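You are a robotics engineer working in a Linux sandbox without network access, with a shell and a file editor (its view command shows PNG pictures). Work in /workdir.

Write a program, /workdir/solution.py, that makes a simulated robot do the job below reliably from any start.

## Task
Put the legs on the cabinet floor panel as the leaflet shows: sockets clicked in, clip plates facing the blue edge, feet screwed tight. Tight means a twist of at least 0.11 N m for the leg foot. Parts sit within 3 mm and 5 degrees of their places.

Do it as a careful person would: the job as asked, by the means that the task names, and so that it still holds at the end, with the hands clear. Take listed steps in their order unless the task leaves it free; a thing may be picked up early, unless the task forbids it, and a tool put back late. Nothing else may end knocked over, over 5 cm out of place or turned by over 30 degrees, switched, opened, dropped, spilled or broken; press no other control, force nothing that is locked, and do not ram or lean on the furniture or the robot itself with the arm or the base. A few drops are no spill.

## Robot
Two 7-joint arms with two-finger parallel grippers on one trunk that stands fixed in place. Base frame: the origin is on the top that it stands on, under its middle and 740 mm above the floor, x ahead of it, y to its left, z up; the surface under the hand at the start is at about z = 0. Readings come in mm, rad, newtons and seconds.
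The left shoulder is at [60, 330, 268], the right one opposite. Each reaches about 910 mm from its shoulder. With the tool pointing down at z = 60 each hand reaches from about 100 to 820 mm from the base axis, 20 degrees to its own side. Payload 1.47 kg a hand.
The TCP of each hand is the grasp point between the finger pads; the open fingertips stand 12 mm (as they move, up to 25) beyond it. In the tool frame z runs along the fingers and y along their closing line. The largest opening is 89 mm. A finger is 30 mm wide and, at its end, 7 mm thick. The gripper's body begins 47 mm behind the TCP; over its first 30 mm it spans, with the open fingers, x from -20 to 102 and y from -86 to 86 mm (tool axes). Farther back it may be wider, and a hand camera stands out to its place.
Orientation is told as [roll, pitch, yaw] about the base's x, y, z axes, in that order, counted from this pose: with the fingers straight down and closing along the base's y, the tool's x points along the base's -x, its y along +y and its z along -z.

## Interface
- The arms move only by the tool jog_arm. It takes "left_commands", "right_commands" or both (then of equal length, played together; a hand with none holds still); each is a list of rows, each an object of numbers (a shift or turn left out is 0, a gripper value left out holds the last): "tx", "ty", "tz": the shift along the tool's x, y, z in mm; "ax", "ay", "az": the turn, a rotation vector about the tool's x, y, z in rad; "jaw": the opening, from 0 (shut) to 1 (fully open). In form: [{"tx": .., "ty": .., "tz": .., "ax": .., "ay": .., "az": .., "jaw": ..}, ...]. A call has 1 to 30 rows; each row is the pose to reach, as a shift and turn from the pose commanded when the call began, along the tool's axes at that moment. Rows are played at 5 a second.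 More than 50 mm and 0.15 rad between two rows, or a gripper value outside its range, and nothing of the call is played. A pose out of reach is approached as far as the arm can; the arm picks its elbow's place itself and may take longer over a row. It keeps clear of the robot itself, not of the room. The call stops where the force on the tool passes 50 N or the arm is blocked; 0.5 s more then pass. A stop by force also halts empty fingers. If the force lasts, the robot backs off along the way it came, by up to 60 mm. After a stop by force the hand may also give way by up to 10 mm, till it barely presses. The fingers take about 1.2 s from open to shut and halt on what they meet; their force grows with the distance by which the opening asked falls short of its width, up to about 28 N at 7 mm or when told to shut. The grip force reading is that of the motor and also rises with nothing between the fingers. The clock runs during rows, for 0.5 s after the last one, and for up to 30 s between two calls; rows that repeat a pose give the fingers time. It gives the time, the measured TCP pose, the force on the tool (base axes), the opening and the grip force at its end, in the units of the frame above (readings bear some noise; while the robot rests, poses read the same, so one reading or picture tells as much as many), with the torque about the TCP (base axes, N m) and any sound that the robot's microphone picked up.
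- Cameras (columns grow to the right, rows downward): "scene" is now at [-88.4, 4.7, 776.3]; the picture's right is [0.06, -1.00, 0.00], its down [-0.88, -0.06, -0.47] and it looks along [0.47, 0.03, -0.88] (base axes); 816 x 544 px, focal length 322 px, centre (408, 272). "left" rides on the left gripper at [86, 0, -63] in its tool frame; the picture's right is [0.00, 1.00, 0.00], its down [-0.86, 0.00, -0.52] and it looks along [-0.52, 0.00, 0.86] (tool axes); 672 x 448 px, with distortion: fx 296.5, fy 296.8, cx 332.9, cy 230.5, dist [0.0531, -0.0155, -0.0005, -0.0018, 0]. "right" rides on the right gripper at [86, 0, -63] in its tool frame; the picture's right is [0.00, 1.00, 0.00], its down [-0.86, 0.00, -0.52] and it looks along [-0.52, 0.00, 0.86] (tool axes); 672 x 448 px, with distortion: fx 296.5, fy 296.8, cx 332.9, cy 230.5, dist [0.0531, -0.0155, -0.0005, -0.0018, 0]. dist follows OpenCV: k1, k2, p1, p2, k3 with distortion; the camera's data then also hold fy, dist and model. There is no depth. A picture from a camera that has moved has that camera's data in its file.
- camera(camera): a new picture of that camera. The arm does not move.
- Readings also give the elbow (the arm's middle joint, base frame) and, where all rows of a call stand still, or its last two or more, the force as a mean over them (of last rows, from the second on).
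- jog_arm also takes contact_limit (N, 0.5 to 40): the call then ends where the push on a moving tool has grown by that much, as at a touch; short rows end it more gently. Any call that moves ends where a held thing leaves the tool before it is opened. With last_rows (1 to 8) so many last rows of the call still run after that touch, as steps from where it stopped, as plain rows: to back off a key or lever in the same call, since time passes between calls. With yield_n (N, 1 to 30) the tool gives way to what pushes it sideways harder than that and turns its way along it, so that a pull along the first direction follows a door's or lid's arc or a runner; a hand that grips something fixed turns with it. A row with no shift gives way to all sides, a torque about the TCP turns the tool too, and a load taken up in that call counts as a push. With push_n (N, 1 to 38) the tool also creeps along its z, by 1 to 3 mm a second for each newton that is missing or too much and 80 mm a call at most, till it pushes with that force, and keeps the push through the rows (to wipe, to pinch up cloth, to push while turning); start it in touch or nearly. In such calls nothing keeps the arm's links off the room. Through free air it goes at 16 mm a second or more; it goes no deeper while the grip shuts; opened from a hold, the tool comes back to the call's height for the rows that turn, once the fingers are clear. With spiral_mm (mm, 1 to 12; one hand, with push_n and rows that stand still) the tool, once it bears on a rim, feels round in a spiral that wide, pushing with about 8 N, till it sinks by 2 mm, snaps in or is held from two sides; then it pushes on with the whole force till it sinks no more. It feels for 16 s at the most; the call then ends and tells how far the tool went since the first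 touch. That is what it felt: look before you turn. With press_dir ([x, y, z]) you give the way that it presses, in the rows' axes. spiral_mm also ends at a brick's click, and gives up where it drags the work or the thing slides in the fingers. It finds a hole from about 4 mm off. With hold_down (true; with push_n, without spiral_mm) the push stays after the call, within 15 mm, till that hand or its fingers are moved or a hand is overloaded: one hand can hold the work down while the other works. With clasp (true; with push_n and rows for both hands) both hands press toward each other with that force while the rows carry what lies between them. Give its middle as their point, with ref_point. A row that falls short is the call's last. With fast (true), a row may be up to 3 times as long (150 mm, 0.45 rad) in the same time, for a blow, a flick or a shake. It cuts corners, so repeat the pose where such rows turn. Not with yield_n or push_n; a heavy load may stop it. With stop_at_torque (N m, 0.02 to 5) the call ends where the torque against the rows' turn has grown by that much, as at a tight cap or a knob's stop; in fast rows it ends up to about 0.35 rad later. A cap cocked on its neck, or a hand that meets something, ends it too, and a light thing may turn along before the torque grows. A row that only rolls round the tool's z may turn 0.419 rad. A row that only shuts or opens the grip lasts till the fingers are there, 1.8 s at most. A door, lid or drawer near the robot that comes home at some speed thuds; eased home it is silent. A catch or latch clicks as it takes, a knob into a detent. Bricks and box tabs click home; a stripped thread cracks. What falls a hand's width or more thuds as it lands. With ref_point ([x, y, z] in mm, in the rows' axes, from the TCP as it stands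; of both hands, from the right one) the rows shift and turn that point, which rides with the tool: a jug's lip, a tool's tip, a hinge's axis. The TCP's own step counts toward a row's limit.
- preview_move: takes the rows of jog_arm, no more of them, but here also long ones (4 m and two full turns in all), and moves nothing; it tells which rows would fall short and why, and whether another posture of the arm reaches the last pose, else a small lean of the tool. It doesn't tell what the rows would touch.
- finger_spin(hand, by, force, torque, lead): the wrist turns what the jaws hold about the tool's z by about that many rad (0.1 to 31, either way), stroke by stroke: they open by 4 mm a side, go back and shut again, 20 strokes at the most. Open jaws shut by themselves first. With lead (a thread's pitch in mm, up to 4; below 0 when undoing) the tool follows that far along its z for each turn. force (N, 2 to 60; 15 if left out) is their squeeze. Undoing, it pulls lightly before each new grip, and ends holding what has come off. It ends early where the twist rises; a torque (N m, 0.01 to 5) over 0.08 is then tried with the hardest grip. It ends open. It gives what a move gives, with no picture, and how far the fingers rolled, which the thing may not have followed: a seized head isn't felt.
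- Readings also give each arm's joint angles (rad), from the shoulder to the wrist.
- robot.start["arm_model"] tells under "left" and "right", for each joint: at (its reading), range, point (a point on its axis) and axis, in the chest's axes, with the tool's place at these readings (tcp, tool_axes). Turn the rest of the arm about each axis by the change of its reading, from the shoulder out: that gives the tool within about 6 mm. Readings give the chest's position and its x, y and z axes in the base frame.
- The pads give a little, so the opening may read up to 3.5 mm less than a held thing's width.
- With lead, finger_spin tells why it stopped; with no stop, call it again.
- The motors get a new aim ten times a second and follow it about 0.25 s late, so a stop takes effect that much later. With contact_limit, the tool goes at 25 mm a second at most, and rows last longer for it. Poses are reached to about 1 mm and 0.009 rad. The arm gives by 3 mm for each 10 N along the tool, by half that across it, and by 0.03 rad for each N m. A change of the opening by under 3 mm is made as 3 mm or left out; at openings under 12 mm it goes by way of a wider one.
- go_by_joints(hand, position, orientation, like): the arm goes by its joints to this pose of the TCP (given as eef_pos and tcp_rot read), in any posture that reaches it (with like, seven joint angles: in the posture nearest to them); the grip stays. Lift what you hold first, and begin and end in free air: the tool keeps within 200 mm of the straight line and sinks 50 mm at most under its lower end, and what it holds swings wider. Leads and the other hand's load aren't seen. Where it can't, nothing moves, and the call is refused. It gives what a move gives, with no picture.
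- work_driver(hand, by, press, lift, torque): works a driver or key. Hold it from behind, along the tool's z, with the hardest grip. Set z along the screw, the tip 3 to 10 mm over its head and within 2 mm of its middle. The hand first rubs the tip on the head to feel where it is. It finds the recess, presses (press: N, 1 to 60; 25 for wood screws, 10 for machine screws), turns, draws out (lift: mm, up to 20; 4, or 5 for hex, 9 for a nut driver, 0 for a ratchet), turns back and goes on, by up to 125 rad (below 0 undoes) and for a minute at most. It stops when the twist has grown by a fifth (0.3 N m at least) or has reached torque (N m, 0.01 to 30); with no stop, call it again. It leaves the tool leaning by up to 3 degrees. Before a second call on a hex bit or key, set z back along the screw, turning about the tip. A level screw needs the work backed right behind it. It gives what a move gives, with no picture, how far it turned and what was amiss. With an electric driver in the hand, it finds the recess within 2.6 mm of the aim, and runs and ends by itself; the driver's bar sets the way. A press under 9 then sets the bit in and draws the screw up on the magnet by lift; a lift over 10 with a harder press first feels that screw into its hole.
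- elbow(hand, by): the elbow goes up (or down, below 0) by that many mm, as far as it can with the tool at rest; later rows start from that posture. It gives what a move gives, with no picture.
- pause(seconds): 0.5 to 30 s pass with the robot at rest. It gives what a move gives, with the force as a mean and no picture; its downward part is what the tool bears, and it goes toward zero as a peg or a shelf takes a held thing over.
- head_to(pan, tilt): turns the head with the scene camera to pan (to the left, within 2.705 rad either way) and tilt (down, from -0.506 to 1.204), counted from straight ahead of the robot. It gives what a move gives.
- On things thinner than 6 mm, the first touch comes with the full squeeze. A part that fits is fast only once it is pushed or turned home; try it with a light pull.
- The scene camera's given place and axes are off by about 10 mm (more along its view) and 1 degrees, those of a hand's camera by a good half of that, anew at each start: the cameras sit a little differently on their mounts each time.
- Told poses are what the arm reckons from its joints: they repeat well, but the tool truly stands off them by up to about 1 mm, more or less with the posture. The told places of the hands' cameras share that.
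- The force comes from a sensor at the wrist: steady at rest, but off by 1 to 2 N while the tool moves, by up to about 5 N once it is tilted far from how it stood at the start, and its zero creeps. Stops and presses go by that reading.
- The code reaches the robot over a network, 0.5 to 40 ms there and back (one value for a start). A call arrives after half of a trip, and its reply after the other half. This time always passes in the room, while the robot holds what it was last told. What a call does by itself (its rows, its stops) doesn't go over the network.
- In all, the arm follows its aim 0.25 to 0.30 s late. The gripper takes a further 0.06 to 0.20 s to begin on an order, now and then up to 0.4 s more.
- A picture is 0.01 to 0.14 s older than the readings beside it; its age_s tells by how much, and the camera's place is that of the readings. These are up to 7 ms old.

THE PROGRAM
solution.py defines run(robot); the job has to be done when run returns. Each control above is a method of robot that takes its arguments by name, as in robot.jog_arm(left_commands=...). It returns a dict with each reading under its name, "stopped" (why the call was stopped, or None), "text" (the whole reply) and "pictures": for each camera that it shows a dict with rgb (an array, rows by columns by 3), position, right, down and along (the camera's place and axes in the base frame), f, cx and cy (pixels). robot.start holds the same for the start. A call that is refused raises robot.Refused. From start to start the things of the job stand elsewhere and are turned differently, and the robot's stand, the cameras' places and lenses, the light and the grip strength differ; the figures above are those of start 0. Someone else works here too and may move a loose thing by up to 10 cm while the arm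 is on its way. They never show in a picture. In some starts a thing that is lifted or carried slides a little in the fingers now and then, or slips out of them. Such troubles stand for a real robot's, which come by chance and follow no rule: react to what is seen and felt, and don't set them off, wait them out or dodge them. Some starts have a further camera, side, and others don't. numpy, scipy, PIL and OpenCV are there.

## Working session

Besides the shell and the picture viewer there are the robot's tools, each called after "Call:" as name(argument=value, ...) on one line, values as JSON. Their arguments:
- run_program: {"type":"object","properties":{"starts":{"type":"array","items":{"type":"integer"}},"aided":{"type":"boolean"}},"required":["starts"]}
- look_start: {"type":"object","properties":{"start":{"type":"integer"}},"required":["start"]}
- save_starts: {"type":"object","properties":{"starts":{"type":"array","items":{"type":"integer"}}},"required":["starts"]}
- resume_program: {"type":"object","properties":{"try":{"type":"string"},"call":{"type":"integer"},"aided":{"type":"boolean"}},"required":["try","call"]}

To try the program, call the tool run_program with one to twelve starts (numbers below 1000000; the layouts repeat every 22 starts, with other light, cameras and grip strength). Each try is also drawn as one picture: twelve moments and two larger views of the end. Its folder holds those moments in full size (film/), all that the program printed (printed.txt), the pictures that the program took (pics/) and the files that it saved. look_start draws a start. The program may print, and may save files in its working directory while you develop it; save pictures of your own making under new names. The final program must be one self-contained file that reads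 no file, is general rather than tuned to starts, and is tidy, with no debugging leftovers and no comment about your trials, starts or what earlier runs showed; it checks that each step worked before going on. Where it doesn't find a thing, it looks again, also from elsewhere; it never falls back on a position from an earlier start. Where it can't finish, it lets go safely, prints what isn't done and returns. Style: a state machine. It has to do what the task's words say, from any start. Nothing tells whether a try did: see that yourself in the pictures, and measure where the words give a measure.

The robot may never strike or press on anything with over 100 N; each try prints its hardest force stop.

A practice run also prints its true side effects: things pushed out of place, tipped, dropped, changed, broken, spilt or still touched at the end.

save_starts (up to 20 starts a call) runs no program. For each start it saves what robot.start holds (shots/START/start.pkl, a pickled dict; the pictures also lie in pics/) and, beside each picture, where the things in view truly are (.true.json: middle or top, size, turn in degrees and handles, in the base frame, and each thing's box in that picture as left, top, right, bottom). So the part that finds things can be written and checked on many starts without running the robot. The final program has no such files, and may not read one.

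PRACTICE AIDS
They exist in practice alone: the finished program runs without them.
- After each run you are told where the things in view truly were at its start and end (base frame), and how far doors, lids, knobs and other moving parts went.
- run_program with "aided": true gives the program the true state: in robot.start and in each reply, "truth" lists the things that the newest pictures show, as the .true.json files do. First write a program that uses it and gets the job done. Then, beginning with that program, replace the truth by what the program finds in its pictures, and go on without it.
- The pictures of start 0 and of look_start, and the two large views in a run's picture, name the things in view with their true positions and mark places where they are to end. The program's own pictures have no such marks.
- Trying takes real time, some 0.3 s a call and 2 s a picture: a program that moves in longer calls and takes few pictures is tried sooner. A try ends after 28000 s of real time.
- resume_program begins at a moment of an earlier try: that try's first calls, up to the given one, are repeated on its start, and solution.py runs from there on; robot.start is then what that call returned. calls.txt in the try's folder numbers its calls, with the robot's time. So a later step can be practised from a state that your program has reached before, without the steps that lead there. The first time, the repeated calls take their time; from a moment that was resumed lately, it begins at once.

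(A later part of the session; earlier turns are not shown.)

```bash
cd /workdir && ls && wc -l src/*.py && cat src/a_head.py src/b_things.py src/c_view.py
```

```text
__pycache__
build.sh
dev
pics
runs
shots
solution.py
src
start0
view
  141 src/a_head.py
   84 src/b_things.py
  122 src/c_view.py
  122 src/d_panel.py
  129 src/e_find.py
  111 src/f_room.py
  122 src/g_body.py
  182 src/h_arm.py
  142 src/i_plan.py
  361 src/j_job.py
 1516 total
"""Fit the levelling legs to the cabinet floor panel.

The hand cameras find the panel, calibrate themselves on it and find the loose parts. A state
machine then takes the parts in the leaflet's order (sockets, legs, clips, feet): it looks at a
part closely, picks it, measures how it lies in the fingers, sets it in by feel and checks the
result. Lengths are in mm, angles in rad, poses are 4 x 4 matrices in the base frame.
"""
from dataclasses import dataclass, field, replace
from functools import cache

import cv2
import numpy as np
from scipy.ndimage import map_coordinates
from scipy.optimize import least_squares
from scipy.spatial import ConvexHull
from scipy.spatial.transform import Rotation

# ------------------------------------------------------------------------------------ geometry

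HANDS = ("left", "right")
UP = np.array([0.0, 0.0, 1.0])
TOOL_DOWN = np.diag([-1.0, 1.0, -1.0])
QUARTER = np.pi / 2
DEG = np.pi / 180


def rot_y(angle):
    c, s = np.cos(angle), np.sin(angle)
    return np.array([[c, 0, s], [0, 1.0, 0], [-s, 0, c]])


def rot_z(angle):
    c, s = np.cos(angle), np.sin(angle)
    return np.array([[c, -s, 0], [s, c, 0], [0, 0, 1.0]])


def turn(vector):
    return cv2.Rodrigues(np.asarray(vector, float))[0]


def turn_vector(axes):
    return Rotation.from_matrix(axes).as_rotvec()


def frame(place=(0, 0, 0), axes=np.eye(3)):
    pose = np.eye(4)
    pose[:3, :3], pose[:3, 3] = axes, place
    return pose


def inverse(pose):
    return frame(-pose[:3, :3].T @ pose[:3, 3], pose[:3, :3].T)


def apply(pose, points):
    return np.asarray(points, float) @ pose[:3, :3].T + pose[:3, 3]


def shifted(pose, offset):
    return frame(pose[:3, 3] + offset, pose[:3, :3])


def heading(vector):
    return np.arctan2(vector[1], vector[0])


def yaw_of(pose):
    return heading(pose[:3, 0])


def tilt_of(pose):
    return np.arccos(np.clip(pose[2, 2], -1, 1))


def wrap(angle, period=2 * np.pi):
    return (angle + period / 2) % period - period / 2


def unit(vector):
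    return vector / np.maximum(np.linalg.norm(vector, axis=-1, keepdims=True), 1e-9)


def flat_distance(a, b):
    return np.hypot(a[0] - b[0], a[1] - b[1])


def line(start, goal, step, angle=0.12):
    """Poses along the straight way to the goal, the start left out."""
    shift, twist = goal[:3, 3] - start[:3, 3], turn_vector(goal[:3, :3] @ start[:3, :3].T)
    count = int(max(1, np.ceil(np.linalg.norm(shift) / step), np.ceil(np.linalg.norm(twist) / angle)))
    return [frame(start[:3, 3] + shift * k, turn(twist * k) @ start[:3, :3]) for k in np.arange(1, count + 1) / count]


def row_count(start, goal):
    """About how many rows the way between two poses takes."""
    angle = np.arccos(np.clip((np.sum(start[:3, :3] * goal[:3, :3]) - 1) / 2, -1, 1))
    return max(np.linalg.norm(goal[:3, 3] - start[:3, 3]) / 46, angle / 0.14)


def circle(radius, height, count=40):
    angles = np.linspace(0, 2 * np.pi, count, endpoint=False)
    return np.stack([radius * np.cos(angles), radius * np.sin(angles), np.full(count, height)], 1)


def rings(*profile):
    """Corners of a convex solid of revolution, given as (radius, height) pairs."""
    return np.vstack([circle(radius, height) for radius, height in profile])


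def block(xs, ys, zs):
    return np.array([[x, y, z] for x in xs for y in ys for z in zs], float)


def studs(*profile):
    """A few points on each of these (radius, height) circles."""
    return np.vstack([circle(radius, height, 10) for radius, height in profile])


def ring_sectors(inner, outer, height, span, count):
    """Convex pieces of a C-shaped ring whose gap faces -x."""
    angles = np.linspace(-span, span, count + 1)
    return [np.array([[r * np.cos(a), r * np.sin(a), z] for a in pair for r in (inner, outer) for z in (0, height)])
            for pair in zip(angles, angles[1:])]


class Solid:
    """A convex obstacle."""

    def __init__(self, corners):
        self.planes = np.unique(ConvexHull(corners).equations.round(3), axis=0)
        self.low, self.high = corners.min(0), corners.max(0)

    def gaps(self, points):
        """Distances of the points from it, never told too large."""
        gaps = np.linalg.norm(np.maximum(np.maximum(self.low - points, points - self.high), 0), axis=-1)
        near = gaps < 90
        outside = (points[near] @ self.planes[:, :3].T + self.planes[:, 3]).max(-1, initial=-np.inf)
        gaps[near] = np.where(gaps[near] > 0, np.maximum(outside, gaps[near]), outside)
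        return gaps


# ---------------------------------------------------------------------------------- the things

PANEL_HALF = np.array([140.0, 200.0])
PANEL_TOP = 19.0
HOLE_RADIUS = 17.3
# Panel frame: x runs from the blue edge to the back. The two front holes come first.
HOLES = np.array([[-85.0, 140.0], [-85.0, -140.0], [85.0, 140.0], [85.0, -140.0]])
CLAMPS = [block((-half, half), (side * inner, side * 225), (0, top))
          for side in (1, -1) for half, inner, top in ((20, 200, 19), (15, 185, 24))]
LEAFLET = np.vstack([block((-96.5, 96.5), (-210, 210), (0,)), block((38, 42), (-210, 210), (265,))])


@dataclass(eq=False)
class Kind:
    """A sort of part. Its frame has the origin in the middle of its underside."""
    name: str
    count: int
    height: float
    darkness: float       # how much darker than wood it is; below 0 it is lighter
    pieces: list          # convex pieces of its shape
    inner: np.ndarray     # points that lie just inside it
    marks: np.ndarray     # points at which it is surely dark, or surely light
    width: float          # where it is gripped
    tips: float           # height of the fingertips in the grip
    rim: float            # height of its underside where it meets the rim of its place
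    seat: float           # height of its underside in its place

    def __post_init__(self):
        self.solid = Solid(np.vstack(self.pieces))


SOCKET = Kind("socket", 4, 35, 0.5,
              [rings((17.2, 0), (17.2, 10.5)), rings((28.9, 10.5), (28.9, 15.5)), rings((22.9, 15.5), (22.9, 35))],
              studs((14, 2), (26, 13), (20, 33)), studs((7, 35)), width=46, tips=18.5, rim=19, seat=8.5)
LEG = Kind("leg", 4, 105, 0.5,
           [block((-12.5, 12.5), (-12.5, 12.5), (0, 18)), rings((18.8, 18), (18.8, 78), (16, 81)),
            rings((14, 81), (14, 102), (12, 105))],
           studs((10, 3), (16, 22), (16, 50), (16, 76), (11, 102)), studs((14, 30), (14, 70)),
           width=38, tips=51, rim=43.5, seat=26)
CLIP_TOP = np.vstack([circle(22, 19, 24)[np.r_[0:10, 15:24]], block((33,), np.linspace(-22, 22, 9), (19,))])
CLIP = Kind("clip", 2, 20, -0.25,
            ring_sectors(19.9, 24.1, 20, 150 * DEG, 14) + [block((22, 31), (-8, 8), (0, 20)), block((30.5, 35), (-25, 25), (0, 20))],
            CLIP_TOP, CLIP_TOP, width=48, tips=13, rim=106, seat=43.5)
FOOT = Kind("foot", 4, 38, 0.0, [rings((20, 0), (20, 26)), rings((27, 26), (27, 37), (26.5, 38))],
            studs((16, 3), (24, 28), (24, 37)), studs((18, 38), (8, 38)), width=53, tips=21, rim=131, seat=106)
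KINDS = (SOCKET, LEG, CLIP, FOOT)


@dataclass(eq=False)
class Part:
    kind: Kind
    pose: np.ndarray
    score: float = 1.0        # how well its outline agreed with the picture
    seen_from: float = 0.0    # distance of the camera that measured it
    hole: int = None          # where it is fitted, or None while it is loose

    def pieces(self):
        return [apply(self.pose, piece) for piece in self.kind.pieces]

    def middle(self):
        return apply(self.pose, UP * self.kind.height / 2)

    def gaps(self, points):
        return self.kind.solid.gaps(apply(inverse(self.pose), points))


def finger_reach(opening):
    """How far the fingertips stand beyond the TCP."""
    return np.sqrt(55.0 ** 2 - (opening / 2 - 8.9) ** 2) - 30.0


def finger_pieces(opening):
    """Convex pieces of the fingers and their links, in the tool frame."""
    pad, tip = opening / 2, finger_reach(opening)
    elbow_y, elbow_z = 56 + 0.35 * opening, tip - 73 - 0.08 * opening
    pieces = []
    for side in (1, -1):
        pieces.append(block((-15, 15), (side * pad, side * (pad + 7)), (tip - 10, tip)))
        pieces.append(block((-16, 16), (side * pad, side * (pad + 15)), (tip - 45, tip - 9)))
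        pieces.append(np.vstack([block((-17, 17), (side * pad, side * (pad + 19)), (tip - 40,)),
                                 block((-17, 17), (side * max(pad - 16, 0), side * elbow_y), (elbow_z,))]))
    return pieces


# ------------------------------------------------------------------------------------ pictures

@dataclass
class Eye:
    """What has been learnt about one hand camera."""
    mount: np.ndarray = field(default_factory=lambda: np.zeros(6))   # shift and turn from the told place
    gain: np.ndarray = field(default_factory=lambda: np.full(3, 1 / 150))   # brings the panel to PANEL_COLOUR


PANEL_COLOUR = np.array([1.17, 1.04, 0.82])


def ramp(values, low, high):
    return np.clip((values - low) / (high - low), 0, 1)


def sample(image, pixels, outside=0.0):
    return map_coordinates(image, [pixels[..., 1], pixels[..., 0]], order=1, cval=outside)


def paint(mask, pixels, value=1):
    """Fill the convex hull of the pixels."""
    hull = cv2.convexHull(np.round(np.clip(pixels, -4000, 4000) * 16).astype(np.int32))
    cv2.fillConvexPoly(mask, hull, value, shift=4)


class View:
    """A picture of a hand camera with its geometry and its colour classes."""

    def __init__(self, picture, eye, tool, opening):
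        self.rgb, self.eye, self.tool, self.opening = picture["rgb"], eye, tool, opening
        u, _, v = np.linalg.svd(np.array([picture["right"], picture["down"], picture["along"]]).T)
        self.told = frame(picture["position"], u @ v)
        self.focal = np.array([picture["f"], picture.get("fy", picture["f"])])
        self.middle = np.array([picture["cx"], picture["cy"]]) - 0.5
        self.lens = picture.get("dist", (0, 0, 0, 0, 0))
        self.refresh()

    def aim(self, mount):
        pose = self.told @ frame(mount[:3], turn(mount[3:6]))
        self.centre, self.axes = pose[:3, 3], pose[:3, :3]
        return self

    def refresh(self):
        """Take over the eye's present calibration."""
        self.aim(self.eye.mount)
        image = cv2.GaussianBlur(self.rgb.astype(np.float32), (0, 0), 0.6) * self.eye.gain.astype(np.float32)
        self.bright = image.mean(2)
        self.warm = image[..., 0] - image[..., 2]
        self.wood = ramp(cv2.GaussianBlur(self.warm, (0, 0), 0.6) / np.maximum(self.bright, 0.34), 0.2, 0.28)
        weight = cv2.blur(self.wood, (81, 81)) + 0.03
        tone = self.bright * weight / (cv2.blur(self.wood * np.minimum(self.bright, 0.65), (81, 81)) + 0.03 * 0.55)
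        self.light = (1 - self.wood) * ramp(tone, 0.6, 0.8)
        self.dark = (1 - self.wood) * (1 - ramp(tone, 0.8, 1.05))
        self.fingers = self.cover([apply(self.tool, piece) for piece in finger_pieces(self.opening)], 4)

    def distort(self, plane):
        k1, k2, p1, p2, k3 = self.lens
        x, y = plane[..., 0], plane[..., 1]
        rr = np.minimum(x * x + y * y, 2.6)
        scale = 1 + rr * (k1 + rr * (k2 + rr * k3))
        return np.stack([x * scale + 2 * p1 * x * y + p2 * (rr + 2 * x * x),
                         y * scale + p1 * (rr + 2 * y * y) + 2 * p2 * x * y], -1)

    def project(self, points):
        local = (points - self.centre) @ self.axes
        return self.distort(local[..., :2] / np.maximum(local[..., 2:], 1)) * self.focal + self.middle

    def on_level(self, pixels, height):
        """Where the rays of these pixels meet a level plane."""
        bent = (pixels - self.middle) / self.focal
        plane = bent.copy()
        for _ in range(5):
            plane += bent - self.distort(plane)
        rays = np.concatenate([plane, np.ones_like(plane[..., :1])], -1) @ self.axes.T
        return self.centre + rays * (height - self.centre[2]) / np.minimum(rays[..., 2:], -1e-3)

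    def cover(self, pieces, margin=0):
        """Mask of the pixels that these convex pieces cover."""
        mask = np.zeros(self.bright.shape, np.uint8)
        for piece in pieces:
            ahead = piece[(piece - self.centre) @ self.axes[:, 2] > 15]
            if len(ahead) > 2:
                paint(mask, self.project(ahead))
        return cv2.dilate(mask, np.ones((2 * margin + 1,) * 2, np.uint8)) if margin else mask

    def shows(self, pixels, hidden=None):
        """Which of the pixels lie in the picture and are not hidden."""
        rows, columns = self.bright.shape
        u, v = np.round(pixels[..., 0]).astype(int), np.round(pixels[..., 1]).astype(int)
        inside = (u >= 4) & (u < columns - 4) & (v >= 4) & (v < rows - 4)
        hidden = self.fingers if hidden is None else hidden
        return inside & (hidden[np.clip(v, 0, rows - 1), np.clip(u, 0, columns - 1)] == 0)

    def find_edges(self, image, pixels, normals, reach):
        """For each pixel, the offset along its normal at which the image rises most, and that rise."""
        steps = np.arange(-reach - 1, reach + 1.01, 0.5)
        along = np.stack([-normals[:, 1], normals[:, 0]], 1)[:, None]
        line = pixels[:, None] + normals[:, None] * steps[:, None]
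        profile = sum(sample(image, line + along * k) for k in (-1, 0, 1)) / 3
        rise, steps = profile[:, 4:] - profile[:, :-4], steps[2:-2]
        peak = (rise * (1 - 0.4 * (steps / reach) ** 2)).argmax(1)
        top = rise[np.arange(len(peak)), peak]
        weight = np.clip(rise - 0.7 * top[:, None], 0, None) * (np.abs(steps - steps[peak, None]) < 2.1)
        offsets = (weight * steps).sum(1) / np.maximum(weight.sum(1), 1e-9)
        return offsets, np.where((peak > 0) & (peak < len(steps) - 1), top, 0.0)


class Grid:
    """A square patch of the table top, cut into cells."""

    def __init__(self, middle, half, cell):
        steps = np.arange(-half, half + cell / 2, cell)
        self.cell = cell
        self.points = np.stack(np.meshgrid(middle[0] + steps, middle[1] + steps, [0.0], indexing="ij"), -1)[:, :, 0]

    def read(self, view, image, height, hidden=None):
        """The image as it lies on a level plane, and where it is seen."""
        pixels = view.project(self.points + UP * height).astype(np.float32)
        return cv2.remap(image, pixels, None, cv2.INTER_LINEAR), view.shows(pixels, hidden).astype(np.float32)
```

```bash
cd /workdir && cat src/d_panel.py src/e_find.py src/f_room.py
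```

```text
# ----------------------------------------------------------------------------------- the panel

def search_panel(views):
    """Rough pose of the bright wooden rectangle in these views, and how well it stands out."""
    grid = Grid((350, 0), 500, 5)
    total, seen = 0, 1e-3
    for view in views:
        table = np.median(view.bright[view.wood > 0.5]) if (view.wood > 0.5).any() else 1.0
        value, shown = grid.read(view, view.wood * ramp(view.bright / min(table, 0.62), 1.0, 1.5), PANEL_TOP)
        total, seen = total + value * shown, seen + shown
    shade = ((total - 0.45 * seen) / np.maximum(seen, 1)).astype(np.float32)
    offsets = Grid((0, 0), 290, 5).points
    best = (-1.0, None)
    for yaw in np.arange(-90, 90, 2) * DEG:
        beyond = (np.abs(offsets @ rot_z(yaw))[..., :2] - PANEL_HALF).max(-1)
        inside, around = beyond < 0, (beyond > 0) & (beyond < 40)
        score = cv2.filter2D(shade, -1, inside / inside.sum() - around / around.sum(), borderType=cv2.BORDER_CONSTANT)
        cell = np.unravel_index(score.argmax(), score.shape)
        if score[cell] > best[0]:
            best = (score[cell], frame(grid.points[cell], rot_z(yaw)))
    return best[1], best[0]


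def panel_outline():
    """Points on the holes' rims and the panel's edges, their normals into the wood, and which are edges."""
    points = [circle(HOLE_RADIUS, PANEL_TOP, 32) + (*hole, 0) for hole in HOLES]
    normals = [circle(1, 0, 32)] * 4
    long_side = np.linspace(-190, 190, 36)
    short_side = np.r_[np.linspace(-132, -36, 12), np.linspace(36, 132, 12)]
    for sign in (-1, 1):
        points += [block([sign * PANEL_HALF[0]], long_side, [PANEL_TOP]), block(short_side, [sign * PANEL_HALF[1]], [PANEL_TOP])]
        normals += [np.tile([-sign, 0, 0], (36, 1)), np.tile([0, -sign, 0], (24, 1))]
    points = np.vstack(points)
    return points, np.vstack(normals), np.arange(len(points)) >= 4 * 32


PANEL_POINTS, PANEL_NORMALS, PANEL_EDGE = panel_outline()


def match_panel(view, panel, reach, hidden=None):
    """Indices of the outline points that the view shows, the pixels found for them, and their normals."""
    points, inward = apply(panel, PANEL_POINTS), PANEL_NORMALS @ panel[:3, :3].T
    pixels = view.project(points)
    along = unit(view.project(points + np.cross(UP, inward)) - pixels)
    normals = np.stack([-along[:, 1], along[:, 0]], 1)
    normals *= np.sign(((view.project(points + inward) - pixels) * normals).sum(1))[:, None]
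    side_face_seen = PANEL_EDGE & (((view.centre - points) * inward).sum(1) < -10)
    use = np.flatnonzero(view.shows(pixels, hidden) & ~side_face_seen & (np.linalg.norm(points - view.centre, axis=1) < 640))
    offsets, rise = view.find_edges(view.bright, pixels[use], normals[use], reach)
    good = rise > 0.04
    return use[good], (pixels[use] + normals[use] * offsets[:, None])[good], normals[use][good]


def calibrate(views, panel):
    """Fit the panel's pose and the cameras' mounts to the panel's outline.

    Gives the panel's pose and the share of the outline points found that agree with the fit."""
    eyes = list({id(view.eye): view.eye for view in views}.values())
    slots = [3 + 6 * [id(eye) for eye in eyes].index(id(view.eye)) for view in views]
    values = np.concatenate([panel[:2, 3], [yaw_of(panel)]] + [eye.mount for eye in eyes])
    spread = np.tile([6, 6, 6, 0.012, 0.012, 0.012], len(eyes))

    def pose_of(v):
        return frame((v[0], v[1], 0), rot_z(v[2]))

    def misses(v, matches):
        points = apply(pose_of(v), PANEL_POINTS)
        return np.concatenate([((view.aim(v[slot:slot + 6]).project(points[use]) - found) * normals).sum(1)
                               for view, slot, (use, found, normals) in zip(views, slots, matches)] + [v[3:] / spread])

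    for reach in (16, 10, 5, 3, 2.5):
        matches = [match_panel(view.aim(values[slot:slot + 6]), pose_of(values), reach) for view, slot in zip(views, slots)]
        fit = least_squares(misses, values, args=(matches,), loss="cauchy", f_scale=reach / 6, x_scale="jac", max_nfev=10)
        values = fit.x
    for index, eye in enumerate(eyes):
        eye.mount = values[3 + 6 * index:9 + 6 * index]
    panel = pose_of(values)
    spots = apply(panel, block(np.linspace(-100, 100, 12), np.linspace(-100, 100, 12), [PANEL_TOP]))
    for eye in eyes:
        colours = []
        for view in (view for view in views if view.eye is eye):
            pixels = view.aim(eye.mount).project(spots)
            u, v = np.round(pixels[view.shows(pixels)]).astype(int).T
            colours.append(view.rgb[v, u])
        if len(np.vstack(colours)) > 30:
            eye.gain = PANEL_COLOUR / np.vstack(colours).mean(0)
    for view in views:
        view.refresh()
    return panel, np.mean(np.abs(fit.fun) < 1)


def refit_panel(view, panel, near, hidden):
    """The panel's pose as this one view shows it, true above all close to the given point."""
    spread, values = np.array([1.5, 1.5, 1.0, 0.003]), np.zeros(4)

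    def pose_of(v):
        return frame(near + v[:3], rot_z(v[3])) @ frame(-near) @ panel

    def misses(v, use, found, normals):
        points = apply(pose_of(v), PANEL_POINTS[use])
        weight = 0.4 / np.hypot(1, np.linalg.norm(points - near, axis=1) / 90)
        return np.r_[((view.project(points) - found) * normals).sum(1) * weight, 0.3 * v / spread]

    for reach in (5, 2.5):
        values = least_squares(misses, values, args=match_panel(view, pose_of(values), reach, hidden),
                               loss="cauchy", f_scale=reach / 10, x_scale=spread, max_nfev=10).x
    return pose_of(values)


def face_blue_edge(views, panel):
    """The panel's pose, turned if need be so that the blue edge, with FRONT printed along it, lies at -x."""
    ink = {}
    for sign in (-1, 1):
        strip = apply(panel, block(sign * np.arange(102, 132), np.arange(-40, 40), [PANEL_TOP]))
        shares = []
        for view in views:
            pixels = view.project(strip)
            if view.shows(pixels).mean() > 0.9:
                values = sample(view.bright, pixels[view.shows(pixels)])
                shares.append(np.mean(values < 0.7 * np.percentile(values, 80)))
        ink[sign] = np.median(shares) if shares else 0.0
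    return panel if ink[-1] >= ink[1] else panel @ frame(axes=rot_z(np.pi))
# ------------------------------------------------------------------------------- finding parts

def outline(view, pieces, pose, hidden):
    """Points on the silhouette of these pieces, with their pixels and outward normals."""
    points, normals, hulls = [], [], []
    for piece in pieces:
        pixels = view.project(apply(pose, piece))
        order = cv2.convexHull(pixels.astype(np.float32), returnPoints=False)[:, 0]
        sides = np.roll(pixels[order], -1, 0) - pixels[order]
        outward = unit(sides[:, ::-1] * (1, -1))
        hulls.append((outward, (outward * pixels[order]).sum(1)))
        lengths = np.r_[0, np.cumsum(np.linalg.norm(sides, axis=1))]
        at = np.interp(np.arange(1, lengths[-1], max(2.5, lengths[-1] / 150)), lengths, np.arange(len(lengths)))
        side, share = at.astype(int), (at % 1)[:, None]
        points.append(piece[order[side]] * (1 - share) + piece[np.roll(order, -1)[side]] * share)
        normals.append(outward[side])
    points, normals = np.vstack(points), np.vstack(normals)
    pixels = view.project(apply(pose, points))
    free = np.all([((pixels + normals * step) @ outward.T - levels).max(1) > 0
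                   for outward, levels in hulls for step in (0.5, 2.5)], 0)
    shown = free & view.shows(pixels, hidden)
    return points[shown], pixels[shown], normals[shown], shown.sum() / max(free.sum(), 1)


def fit_outline(view, pieces, image, pose, pivot, spread, hidden, reaches):
    """Move a pose till the silhouette lies on the edges where the image rises outward.

    The pose shifts and turns in the pivot frame; spread tells how far it may be off along each of
    the six freedoms. Gives the pose, the share of the outline that lies on an edge, and the share shown."""
    spread, values, local = np.array(spread, float), np.zeros(6), inverse(pivot) @ pose

    def moved(v):
        return pivot @ frame(v[:3] * spread[:3], turn(v[3:] * spread[3:])) @ local

    for reach in reaches:
        points, pixels, normals, shown = outline(view, pieces, moved(values), hidden)
        if len(points) < 12:
            return pose, 0.0, shown
        offsets, rise = view.find_edges(image, pixels, normals, reach)
        strength = ramp(rise, 0.02, max(0.05, 0.6 * np.median(rise)))
        found = (pixels * normals).sum(1) + offsets

        def misses(v):
            return (view.project(apply(moved(v), points)) * normals).sum(1) - found

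        miss = misses(values)
        slopes = np.stack([(misses(values + 0.01 * step) - miss) / 0.01 for step in np.eye(6)], 1)
        change = np.zeros(6)
        for scale in reach * np.array([1, 0.5, 0.25, 0.2, 0.2]):
            weight = 0.5 * strength / (1 + ((miss + slopes @ change) / scale) ** 2)
            change = -np.linalg.solve((slopes.T * weight) @ slopes + np.eye(6), slopes.T @ (weight * miss) + values)
        values = values + change
    return moved(values), np.mean(strength * ramp(-np.abs(misses(values)), -1.6, -0.8)), shown


def fit_part(view, kind, pose, pivot, spread, hidden, reaches=(8, 5, 3, 2.5)):
    """Fit a part's pose; its score is high where both its outline and its colours agree."""
    image = view.warm + kind.darkness * view.bright
    pose, agreement, shown = fit_outline(view, kind.pieces, image, pose, pivot, spread, hidden, reaches)
    colours = likeness(view, kind, pose[None, :3, 3], pose[:3, :3], hidden)[0]
    return Part(kind, pose, agreement * colours * ramp(shown, 0.2, 0.45),
                np.linalg.norm(pose[:3, 3] - view.centre) / max(shown, 0.05))


def mean_at(view, image, points, hidden):
    """The image's mean at these sets of points; it shrinks where few of a set are shown."""
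    pixels = view.project(points)
    shown = view.shows(pixels, hidden)
    return (sample(image, pixels) * shown).sum(-1) / np.maximum(shown.sum(-1), 0.35 * shown.shape[-1])


def likeness(view, kind, places, axes, hidden):
    """How well the colours agree with a part of this kind at each of these places."""
    not_wood = mean_at(view, 1 - view.wood, places[:, None] + kind.inner @ axes.T, hidden)
    tone = mean_at(view, view.dark if kind.darkness > 0 else view.light, places[:, None] + kind.marks @ axes.T, hidden)
    return not_wood * ramp(tone, 0.4, 0.8)


def propose(view, kind, spots, hidden):
    """Poses, standing on some of these spots, at which the colours agree with the kind."""
    if kind is CLIP:
        spots = spots[mean_at(view, view.light, spots[:, None] + circle(22, 19, 12), hidden) > 0.4]
        spots = spots[mean_at(view, view.light, spots[:, None] + circle(5, 10, 5), hidden) < 0.4]
        yaws = np.arange(0, 360, 10) * DEG
    else:
        spots = spots[mean_at(view, 1 - view.wood, spots[:, None] + kind.inner[::7], hidden) > 0.6]
        yaws = [0.0]
    if not len(spots):
        return []
    scores = np.stack([likeness(view, kind, spots, rot_z(yaw), hidden) for yaw in yaws], 1)
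    best, poses = scores.max(1), []
    while best.max() > (0.5 if kind is CLIP else 0.7) and len(poses) < 12:
        index = best.argmax()
        near = np.linalg.norm(spots - spots[index], axis=1) < 18
        poses.append(frame(spots[near & (best > best[index] - 0.02)].mean(0), rot_z(yaws[scores[index].argmax()])))
        best[near] = 0
    return poses


def fit_standing(view, kind, pose, hidden):
    """Fit a part that stands on the table or the panel."""
    return fit_part(view, kind, pose, pose, (8, 8, 0, 0, 0, 0.3 if kind in (LEG, CLIP) else 0), hidden)


def find_parts(view, spots, hidden):
    """The parts that this view shows standing on any of the spots."""
    guesses = [fit_standing(view, kind, pose, hidden) for kind in KINDS for pose in propose(view, kind, spots, hidden)]
    parts, taken = [], np.zeros(hidden.shape, np.uint8)
    for part in sorted(guesses, key=lambda part: -part.score):
        cover = view.cover(part.pieces())
        if part.score > 0.5 and (cover & taken).sum() < 0.5 * cover.sum():
            parts.append(part)
            taken |= cover
    return parts


def square_yaw(view, pose, hidden):
    """The pose of a socket, turned so that its axes run along the sides of its square hole."""
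    patch = block(np.arange(9, 17.1, 0.5), np.linspace(-9, 9, 13), (SOCKET.height,))
    pixels = view.project(np.stack([apply(pose, patch @ rot_z(yaw).T) for yaw in np.arange(360) * DEG]))
    shade = np.log(sample(view.bright, pixels) + 0.05).reshape(360, -1, 13)
    shown = view.shows(pixels, hidden).reshape(360, -1, 13)
    steps = (np.diff(shade, axis=1) * shown[:, 1:] * shown[:, :-1]).mean(2)
    score = (steps ** 2).sum(1).reshape(4, 90).sum(0)
    near = score.argmax() + np.arange(-10, 11)
    weight = np.clip(score[near % 90] - 0.85 * score.max(), 0, None) + 1e-9
    return pose @ frame(axes=rot_z(weight @ near / weight.sum() * DEG))


# ------------------------------------------------------------------------------------ the room

SHOULDER = {"left": np.array([60.0, 330.0, 268.0]), "right": np.array([60.0, -330.0, 268.0])}
BESIDE_TABLE = 30     # the hand stays this close to the table unless it is above ROOM_HEIGHT
ROOM_HEIGHT = 290
MAST = [rings((54, 0), (54, 85)), block((-160, 72), (-27, 27), (80, 108)),
        np.vstack([circle(20, 108, 8) + (-6, 0, 0), circle(20, 700, 8) + (-185, 0, 0)])]
ARM_FEET = [piece + (*shoulder[:2], 0) for shoulder in SHOULDER.values()
            for piece in (rings((65, 0), (65, 14)), rings((48, 0), (48, 300)), block((-105, 0), (-28, 28), (10, 70)))]


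def find_leaflet(views, panel):
    """Pose of the leaflet that stands behind the panel, or None."""
    along, back = np.linspace(-200, 200, 9), np.linspace(-85, 10, 4)
    paper = np.vstack([block((-94,), along, (5,)), block(back, (-206, 206), (0,))])
    wood = np.vstack([block((-102,), along, (0,)), block(back, (-215, 215), (0,))])
    places = block(np.arange(225, 330, 4), np.arange(-110, 111, 4), (0,))
    best = (0.3, None)
    for yaw in np.arange(-9, 9.1, 1.5) * DEG:
        shares = []
        for points in (paper, wood):
            total, seen = 0, 1e-3
            for view in views:
                pixels = view.project(apply(panel, places[:, None] + points @ rot_z(yaw).T))
                total, seen = total + sample(view.wood, pixels) * view.shows(pixels), seen + view.shows(pixels)
            shares.append((total / seen).mean(1))
        scores = shares[1] - shares[0]
        if scores.max() > best[0]:
            best = (scores.max(), panel @ frame(places[scores.argmax()], rot_z(yaw)))
    return best[1]


def find_table(views, panel):
    """Corners of the rectangle of wood that the panel lies on."""
    grid = Grid((350, 0), 900, 6)
    total, seen = 0, 1e-3
    for view in views:
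        value, shown = grid.read(view, view.wood, 0)
        shown *= np.linalg.norm(grid.points - view.centre, axis=-1) < 750
        total, seen = total + value * shown, seen + shown
    wood = cv2.morphologyEx((total > 0.6 * seen).astype(np.uint8), cv2.MORPH_OPEN, np.ones((7, 7), np.uint8))
    labels = cv2.connectedComponents(wood)[1]
    top = labels == labels.flat[np.linalg.norm(grid.points - panel[:3, 3], axis=-1).argmin()]
    return cv2.boxPoints(cv2.minAreaRect(grid.points[top][:, :2].astype(np.float32)))


class Room:
    """What is known of the table and of everything on it."""

    def __init__(self, panel, leaflet, table):
        self.panel, self.parts = panel, []
        self.rim = ConvexHull(table).equations
        self.standing = MAST + ARM_FEET + [apply(panel, clamp) for clamp in CLAMPS]
        if leaflet is not None:
            self.standing.append(apply(leaflet, LEAFLET))
        board = apply(panel, block(PANEL_HALF[0] * np.array([-1, 1]), PANEL_HALF[1] * np.array([-1, 1]), (0, PANEL_TOP)))
        self.fixed = [Solid(corners) for corners in self.standing + [board]]
        spots = Grid(table.mean(0), 900, 4).points.reshape(-1, 3)
        self.spots = spots[self.beyond_rim(spots) < -12]
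        self.spots[:, 2] = self.level(self.spots)

    def beyond_rim(self, points):
        return (points[..., :2] @ self.rim[:, :2].T + self.rim[:, 2]).max(-1)

    def level(self, points):
        """Height of the surface under the points."""
        return PANEL_TOP * (np.abs(apply(inverse(self.panel), points)[..., :2]) < PANEL_HALF).all(-1)

    def gaps(self, points, skip=()):
        """Distances of the points from everything but the arms and the parts to skip."""
        beside_table = np.maximum(BESIDE_TABLE - self.beyond_rim(points), points[..., 2] - ROOM_HEIGHT)
        return np.min([points[..., 2], beside_table] + [solid.gaps(points) for solid in self.fixed]
                      + [part.gaps(points) for part in self.parts if part not in skip], 0)

    def hole(self, index):
        return self.panel @ frame((*HOLES[index], 0))

    def fitted(self, kind, hole):
        return next((part for part in self.parts if part.kind is kind and part.hole == hole), None)

    def stack(self, hole):
        return [part for part in self.parts if part.hole == hole]

    def hidden(self, view, but=None):
        """Mask of the pixels that show the fingers, the fixed things or fitted parts."""
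        fitted = [piece for part in self.parts if part.hole is not None and part is not but for piece in part.pieces()]
        return view.fingers | view.cover(self.standing + fitted, 3)

    def loose(self, kind=None):
        return [part for part in self.parts if part.hole is None and kind in (None, part.kind)]

    def take_in(self, view, hidden):
        """Bring the list of loose parts up to date with a view."""
        spots = self.spots[np.linalg.norm(self.spots - view.centre, axis=1) < 1.7 * view.centre[2]]
        found = find_parts(view, spots[view.shows(view.project(spots), view.fingers * 0)], hidden)
        found = [part for part in found if self.beyond_rim(part.middle()) < -10]
        for part in self.loose():
            pixels = view.project(apply(part.pose, part.kind.inner))
            shown = view.shows(pixels, hidden)
            if shown.mean() > 0.7 and sample(view.wood, pixels[shown]).mean() > 0.6:
                self.parts.remove(part)
        for part in found:
            same = [old for old in self.loose() if flat_distance(old.middle(), part.middle()) < 30]
            if not same:
                self.parts.append(part)
            elif (part.score / part.seen_from > same[0].score / same[0].seen_from
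                  or part.score > 0.75 and part.kind is same[0].kind and flat_distance(same[0].middle(), part.middle()) > 8):
                vars(same[0]).update(vars(part))
        return found
```

```bash
cd /workdir && cat src/g_body.py src/h_arm.py
```

```text
# -------------------------------------------------------------------------- the arms' geometry

MIRROR = {"left": np.array([-1.0, 1, -1, 1, -1, 1, -1]), "right": np.ones(7)}
OUTWARD = {"left": 1, "right": -1}
JOINT_LOW = np.array([-2.9, -1.2, -2.9, 0.15, -2.9, -0.5, -2.9])
JOINT_HIGH = np.array([2.9, 1.9, 2.9, 3.14, 2.9, 2.9, 2.9])
UPPER_ARM, FOREARM, WRIST = np.array([[52.5, 0, 293], [-77.5, 0, 342.5], [-76, 0, 246.8]])
FULL_OPENING = 89.0
FLANGE_TURN = np.diag([-1.0, -1.0, 1.0])


def link_axes(hand, joints):
    """Axes of the shoulder, the upper arm, the forearm, the wrist and the tool."""
    q = joints * MIRROR[hand]
    upper = rot_z(q[0]) @ rot_y(q[1]) @ rot_z(q[2])
    fore = upper @ rot_y(q[3])
    wrist = fore @ rot_z(q[4]) @ rot_y(q[5])
    return rot_z(q[0]), upper, fore, wrist, wrist @ rot_z(q[6]) @ FLANGE_TURN


def tool_pose(hand, joints):
    _, upper, fore, wrist, tool = link_axes(hand, joints)
    return frame(SHOULDER[hand] + upper @ UPPER_ARM + fore @ FOREARM + wrist @ WRIST, tool)


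def posture(hand, pose):
    """The joint angles with the least twist of the arm that reach the pose, or None."""
    reach, flange = pose[:3, 3] - SHOULDER[hand], pose[:3, :3] @ FLANGE_TURN
    lengths = np.linalg.norm(UPPER_ARM), np.linalg.norm(FOREARM)
    best = (0.8, None)
    for swing in np.array([0, 4, -4, 8, -8, 14, -14, 20, -20, 28, -28, 36, -36, 46, -46]) * DEG:
        q7 = wrap(np.pi - heading(flange.T @ reach) + swing)
        wrist = flange @ rot_z(-q7)
        span = wrist.T @ reach - WRIST
        bend = (span @ span - lengths[0] ** 2 - lengths[1] ** 2) / (2 * lengths[0] * lengths[1])
        if abs(bend) > 1:
            continue
        q4 = np.arctan2(UPPER_ARM[0], UPPER_ARM[2]) - np.arctan2(FOREARM[0], FOREARM[2]) + np.arccos(bend)
        rise = (rot_y(-q4) @ UPPER_ARM + FOREARM)[2] / np.hypot(span[0], span[2])
        if abs(rise) > 1:
            continue
        for sign in (1, -1):
            q6 = wrap(sign * np.arccos(rise) - np.arctan2(span[0], span[2]))
            q5 = wrap(heading(rot_y(-q4) @ UPPER_ARM + FOREARM) - heading(rot_y(q6) @ span))
            upper = wrist @ rot_y(-q6) @ rot_z(-q5) @ rot_y(-q4)
            lean = 1 if upper[2, 0] < 0 else -1
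            q = np.array([heading(lean * upper[:, 2]), lean * np.arccos(np.clip(upper[2, 2], -1, 1)),
                          np.arctan2(lean * upper[2, 1], -lean * upper[2, 0]), q4, q5, q6, q7])
            if (q > JOINT_LOW).all() and (q < JOINT_HIGH).all() and q[2] ** 2 + q5 ** 2 < best[0]:
                best = (q[2] ** 2 + q5 ** 2, q * MIRROR[hand])
        if best[0] < 1e-3:
            break
    return best[1]


def balls(centres, radius):
    return np.c_[centres, np.full(len(centres), radius)]


@cache
def hand_balls(opening):
    """Balls (x, y, z, radius) that fill the gripper, in the tool frame; the bulky parts have some slack."""
    pad, tip = opening / 2, finger_reach(opening)
    sides = np.array([-1, 1])
    elbow = np.array([46 + 0.35 * opening, tip - 73 - 0.08 * opening])
    link = np.linspace((pad + 9, tip - 44), elbow, 4)
    return np.vstack([balls(block((-11.5, -4, 4, 11.5), sides * (pad + 3.5), (tip - 3.5,)), 3.6),
                      balls(block((-9, 0, 9), sides * (pad + 7), tip - np.array([15, 25, 35])), 7.5),
                      *[balls(block((-7, 7), sides * y, (z,)), 12) for y, z in link],
                      balls(block((0,), (-40, -14, 14, 40), (-72,)), 26),
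                      balls(block((0,), (-25, 25), (-105, -130)), 37),
                      balls(block((0,), (0,), (-165, -200, -235)), 46),
                      balls([[94, 0, -80], [66, 0, -104], [-40, 0, -100]], 28)])


def arm_balls(hand, joints):
    """Balls that fill the arm: first the column and the shoulder (6), then the upper arm (4), then the rest."""
    shoulder, upper, fore, wrist, _ = link_axes(hand, joints)
    root = SHOULDER[hand]
    elbow = root + upper @ UPPER_ARM
    knee, end = elbow + fore @ (FOREARM * (1, 0, 0.2)), elbow + fore @ FOREARM
    inner = root - 62 * OUTWARD[hand] * shoulder[:, 1]
    outward = OUTWARD[hand] * np.array([[-20.0], [20], [60]])
    return np.vstack([balls(np.linspace(root - 230 * UP, root, 5), 48), balls([inner], 50),
                      balls(np.linspace(inner, elbow, 6)[1:5], 55), balls(elbow + outward * fore[:, 1], 55),
                      balls(np.linspace(knee, end, 5)[:4], 52), balls(end + 0.7 * outward * wrist[:, 1], 50)])


def placed(pose, spheres):
    return np.c_[apply(pose, spheres[:, :3]), spheres[:, 3]]


def ball_gap(first, second):
    return (np.linalg.norm(first[:, None, :3] - second[:, :3], axis=-1) - first[:, 3:] - second[:, 3]).min()


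def tool_axes(camera_heading, lean=0.0):
    """Fingers down with the camera toward this heading; a lean above 0 tips the camera's side down."""
    return rot_z(camera_heading + np.pi) @ TOOL_DOWN @ rot_y(-lean)


def station(hand, outward, radius, height, lean=0.0):
    """A pose at this heading and distance from the arm's foot, with the camera on the far side."""
    angle = outward * OUTWARD[hand]
    return frame(SHOULDER[hand] * (1, 1, 0) + rot_z(angle) @ (radius, 0, height), tool_axes(angle, lean))


def parking(hand):
    return station(hand, 30 * DEG, 270, 350)


def lookout(hand, outward, radius=330):
    """A pose from which the camera looks straight down."""
    return station(hand, outward, radius, 400, -28 * DEG)


@cache
def parked_balls(hand):
    pose = parking(hand)
    return np.vstack([arm_balls(hand, posture(hand, pose)), placed(pose, hand_balls(FULL_OPENING))])


# ------------------------------------------------------------------------------ moving an arm

ROWS_PER_CALL = 18
WAY_MARGIN = 25.0    # the room that a way should have
LEAST_GAP = 1.0      # the room that it must have
ROBOT_SLACK = 14.0   # further room between the parts of the robot


class Setback(Exception):
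    """A step did not go as planned."""


class Arm:
    """One arm with its gripper, its camera and what it holds."""

    def __init__(self, robot, hand, readings):
        self.robot, self.hand, self.readings = robot, hand, readings
        self.eye = Eye()
        self.load = None    # the part in the fingers, with its pose in the tool frame
        self.width = 0.0    # the opening with which it was gripped
        self.room = None

    # Readings

    def read(self, name):
        return np.array(self.readings[f"{self.hand}_{name}"], float)

    def pose(self):
        return frame(self.read("eef_pos"), Rotation.from_euler("xyz", self.read("tcp_rot")).as_matrix() @ TOOL_DOWN)

    def opening(self):
        return float(self.read("opening"))

    def look(self):
        picture = self.robot.camera(camera=self.hand)["pictures"][self.hand]
        return View(picture, self.eye, self.pose(), self.opening())

    def holds(self, width):
        return width - 5 < self.opening() < width + 3

    # Plain moves

    def call(self, control, **arguments):
        try:
            reply = getattr(self.robot, control)(**arguments)
        except self.robot.Refused as refusal:
            raise Setback(f"{control} was refused: {refusal}") from None
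        self.readings.update(reply)
        return reply

    def play(self, rows, **options):
        reply = self.call("jog_arm", **{f"{self.hand}_commands": rows}, **options)
        if self.load and self.opening() < self.width - 7:
            raise Setback(f"the {self.load.kind.name} slipped out of the fingers")
        return reply

    def rows(self, poses, **extra):
        steps = [inverse(self.pose()) @ pose for pose in poses]
        return [dict(zip(("tx", "ty", "tz", "ax", "ay", "az"), np.r_[step[:3, 3], turn_vector(step[:3, :3])].tolist()), **extra)
                for step in steps]

    def follow(self, poses, **options):
        """Go through the poses; tells why the robot stopped, if it did."""
        for first in range(0, len(poses), ROWS_PER_CALL):
            batch = line(self.pose(), poses[first], 48, 0.14) + poses[first + 1:first + ROWS_PER_CALL]
            stopped = self.play(self.rows(batch), **options)["stopped"]
            if stopped:
                return stopped
        return None

    def go(self, poses):
        stopped = self.follow(poses)
        miss = inverse(poses[-1]) @ self.pose()
        if stopped or np.linalg.norm(miss[:3, 3]) > 10 or np.linalg.norm(turn_vector(miss[:3, :3])) > 4 * DEG:
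            raise Setback(f"the {self.hand} arm did not arrive: {stopped or 'it fell short'}")

    def move(self, pose, step=30):
        self.go(line(self.pose(), pose, step))

    def settle(self, pose):
        """Go to the pose and take out what is left of the error."""
        for _ in range(3):
            self.go(line(self.pose(), pose, 20) + [pose])
            if np.linalg.norm(self.pose()[:3, 3] - pose[:3, 3]) < 0.3:
                break

    def feel(self, pose, step, limit):
        """Go slowly toward the pose; tells whether the hand met something."""
        return self.follow(line(self.pose(), pose, step), contact_limit=limit) is not None

    def grip(self, opening):
        self.play([{"jaw": float(np.clip(opening / FULL_OPENING, 0, 1))}])

    def release(self, room=12):
        self.load = None
        self.grip(self.opening() + room)

    def unload(self, zero):
        """Rise till the hand no longer pushes down."""
        for _ in range(4):
            push = self.read("contact_force")[2] - zero[2]
            if push < 3:
                break
            self.move(shifted(self.pose(), UP * 0.3 * push))

    def fly(self, pose):
        """Go by the joints, high above the table, and end in the plain posture."""
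        angles = Rotation.from_matrix(pose[:3, :3] @ TOOL_DOWN).as_euler("xyz")
        reply = self.call("go_by_joints", hand=self.hand, position=pose[:3, 3].tolist(), orientation=angles.tolist(),
                          like=posture(self.hand, pose).tolist())
        if reply["stopped"]:
            raise Setback(f"the {self.hand} arm did not arrive: {reply['stopped']}")

    # Planning

    def hand_gaps(self, poses, opening, skip=(), load=None):
        """For each pose, the room around the gripper and its load."""
        spheres = hand_balls(opening)
        if load:
            spheres = np.vstack([spheres, balls(apply(load.pose, np.vstack(load.kind.pieces)[::5]), 0)])
        points = np.stack([apply(pose, spheres[:, :3]) for pose in poses])
        return (self.room.gaps(points, skip) - spheres[:, 3]).min(1)

    def gaps(self, poses, opening, skip=(), load=None, postures=None):
        """For each pose, the room around the arm, the other one being parked; none if any pose is out of reach."""
        postures = postures or [posture(self.hand, pose) for pose in poses]
        if any(joints is None for joints in postures):
            return np.full(len(poses), -np.inf)
        other = parked_balls(HANDS[1 - HANDS.index(self.hand)])
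        arms = np.stack([arm_balls(self.hand, joints) for joints in postures])
        hands = [placed(pose, hand_balls(opening)) for pose in poses]
        robot = [min(ball_gap(np.vstack([hand, arm]), other), ball_gap(hand, arm[:10])) for arm, hand in zip(arms, hands)]
        return np.min([self.hand_gaps(poses, opening, skip, load), np.array(robot) - ROBOT_SLACK,
                       (self.room.gaps(arms[:, 9:, :3]) - arms[:, 9:, 3]).min(1)], 0)

    def stretch(self, start, goal, straight):
        """Poses from one stop to the next, straight or with all joints turning evenly, and their gaps."""
        if straight:
            poses, postures = line(start, goal, 40), None
        else:
            count = int(1.3 * row_count(start, goal)) + 2
            postures = list(np.linspace(posture(self.hand, start), posture(self.hand, goal), count)[1:])
            poses = [tool_pose(self.hand, joints) for joints in postures[:-1]] + [goal]
        return poses, self.gaps(poses, self.opening(), load=self.load, postures=postures)

    def route(self, goal):
        """A short and roomy way to the goal: up, across by way of one station at most, and down; or None."""
        start = self.pose()
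        least = min(LEAST_GAP, self.gaps([start], self.opening(), (), self.load, [self.read("joint angles")])[0] - 1)
        ups, downs = ([shifted(end, UP * lift) for lift in (0, 50, 110, 170, 240)] for end in (start, goal))
        ups, downs = ([pose for pose in poses if posture(self.hand, pose) is not None] for poses in (ups, downs))
        stations = [station(self.hand, outward * DEG, radius, height)
                    for outward in (30, -10, -50, -85) for radius in (280, 420, 560) for height in (240, 360)]
        ways = [[start, up, *middle, down, goal] for up in ups for down in downs for middle in [[]] + [[s] for s in stations]]
        lengths = [sum(map(row_count, way, way[1:])) for way in ways]
        known, best = {}, (np.inf, None)
        for index in np.argsort(lengths):
            cost, stretches = lengths[index], []
            for a, b in zip(ways[index], ways[index][1:]):
                if cost >= best[0]:
                    break
                if (id(a), id(b)) not in known:
                    known[id(a), id(b)] = self.stretch(a, b, a is start or b is goal)
                poses, gaps = known[id(a), id(b)]
                cost += np.where(gaps < least, np.inf, np.maximum(WAY_MARGIN - gaps, 0) / 3).sum()
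                stretches += zip(poses, gaps)
                stretches += stretches[-1:] if gaps[-1] < 2 * WAY_MARGIN else []
            best = min(best, (cost, stretches), key=lambda way: way[0])
        if best[1] is None:
            return None
        poses = [start]
        for pose, gap in best[1]:
            poses += line(poses[-1], pose, np.clip(1.5 * gap, 14, 46), 0.14)
        return poses[1:]

    def travel(self, goal):
        poses = self.route(goal)
        if poses is None:
            raise Setback(f"the {self.hand} arm has no free way")
        self.go(poses)
```

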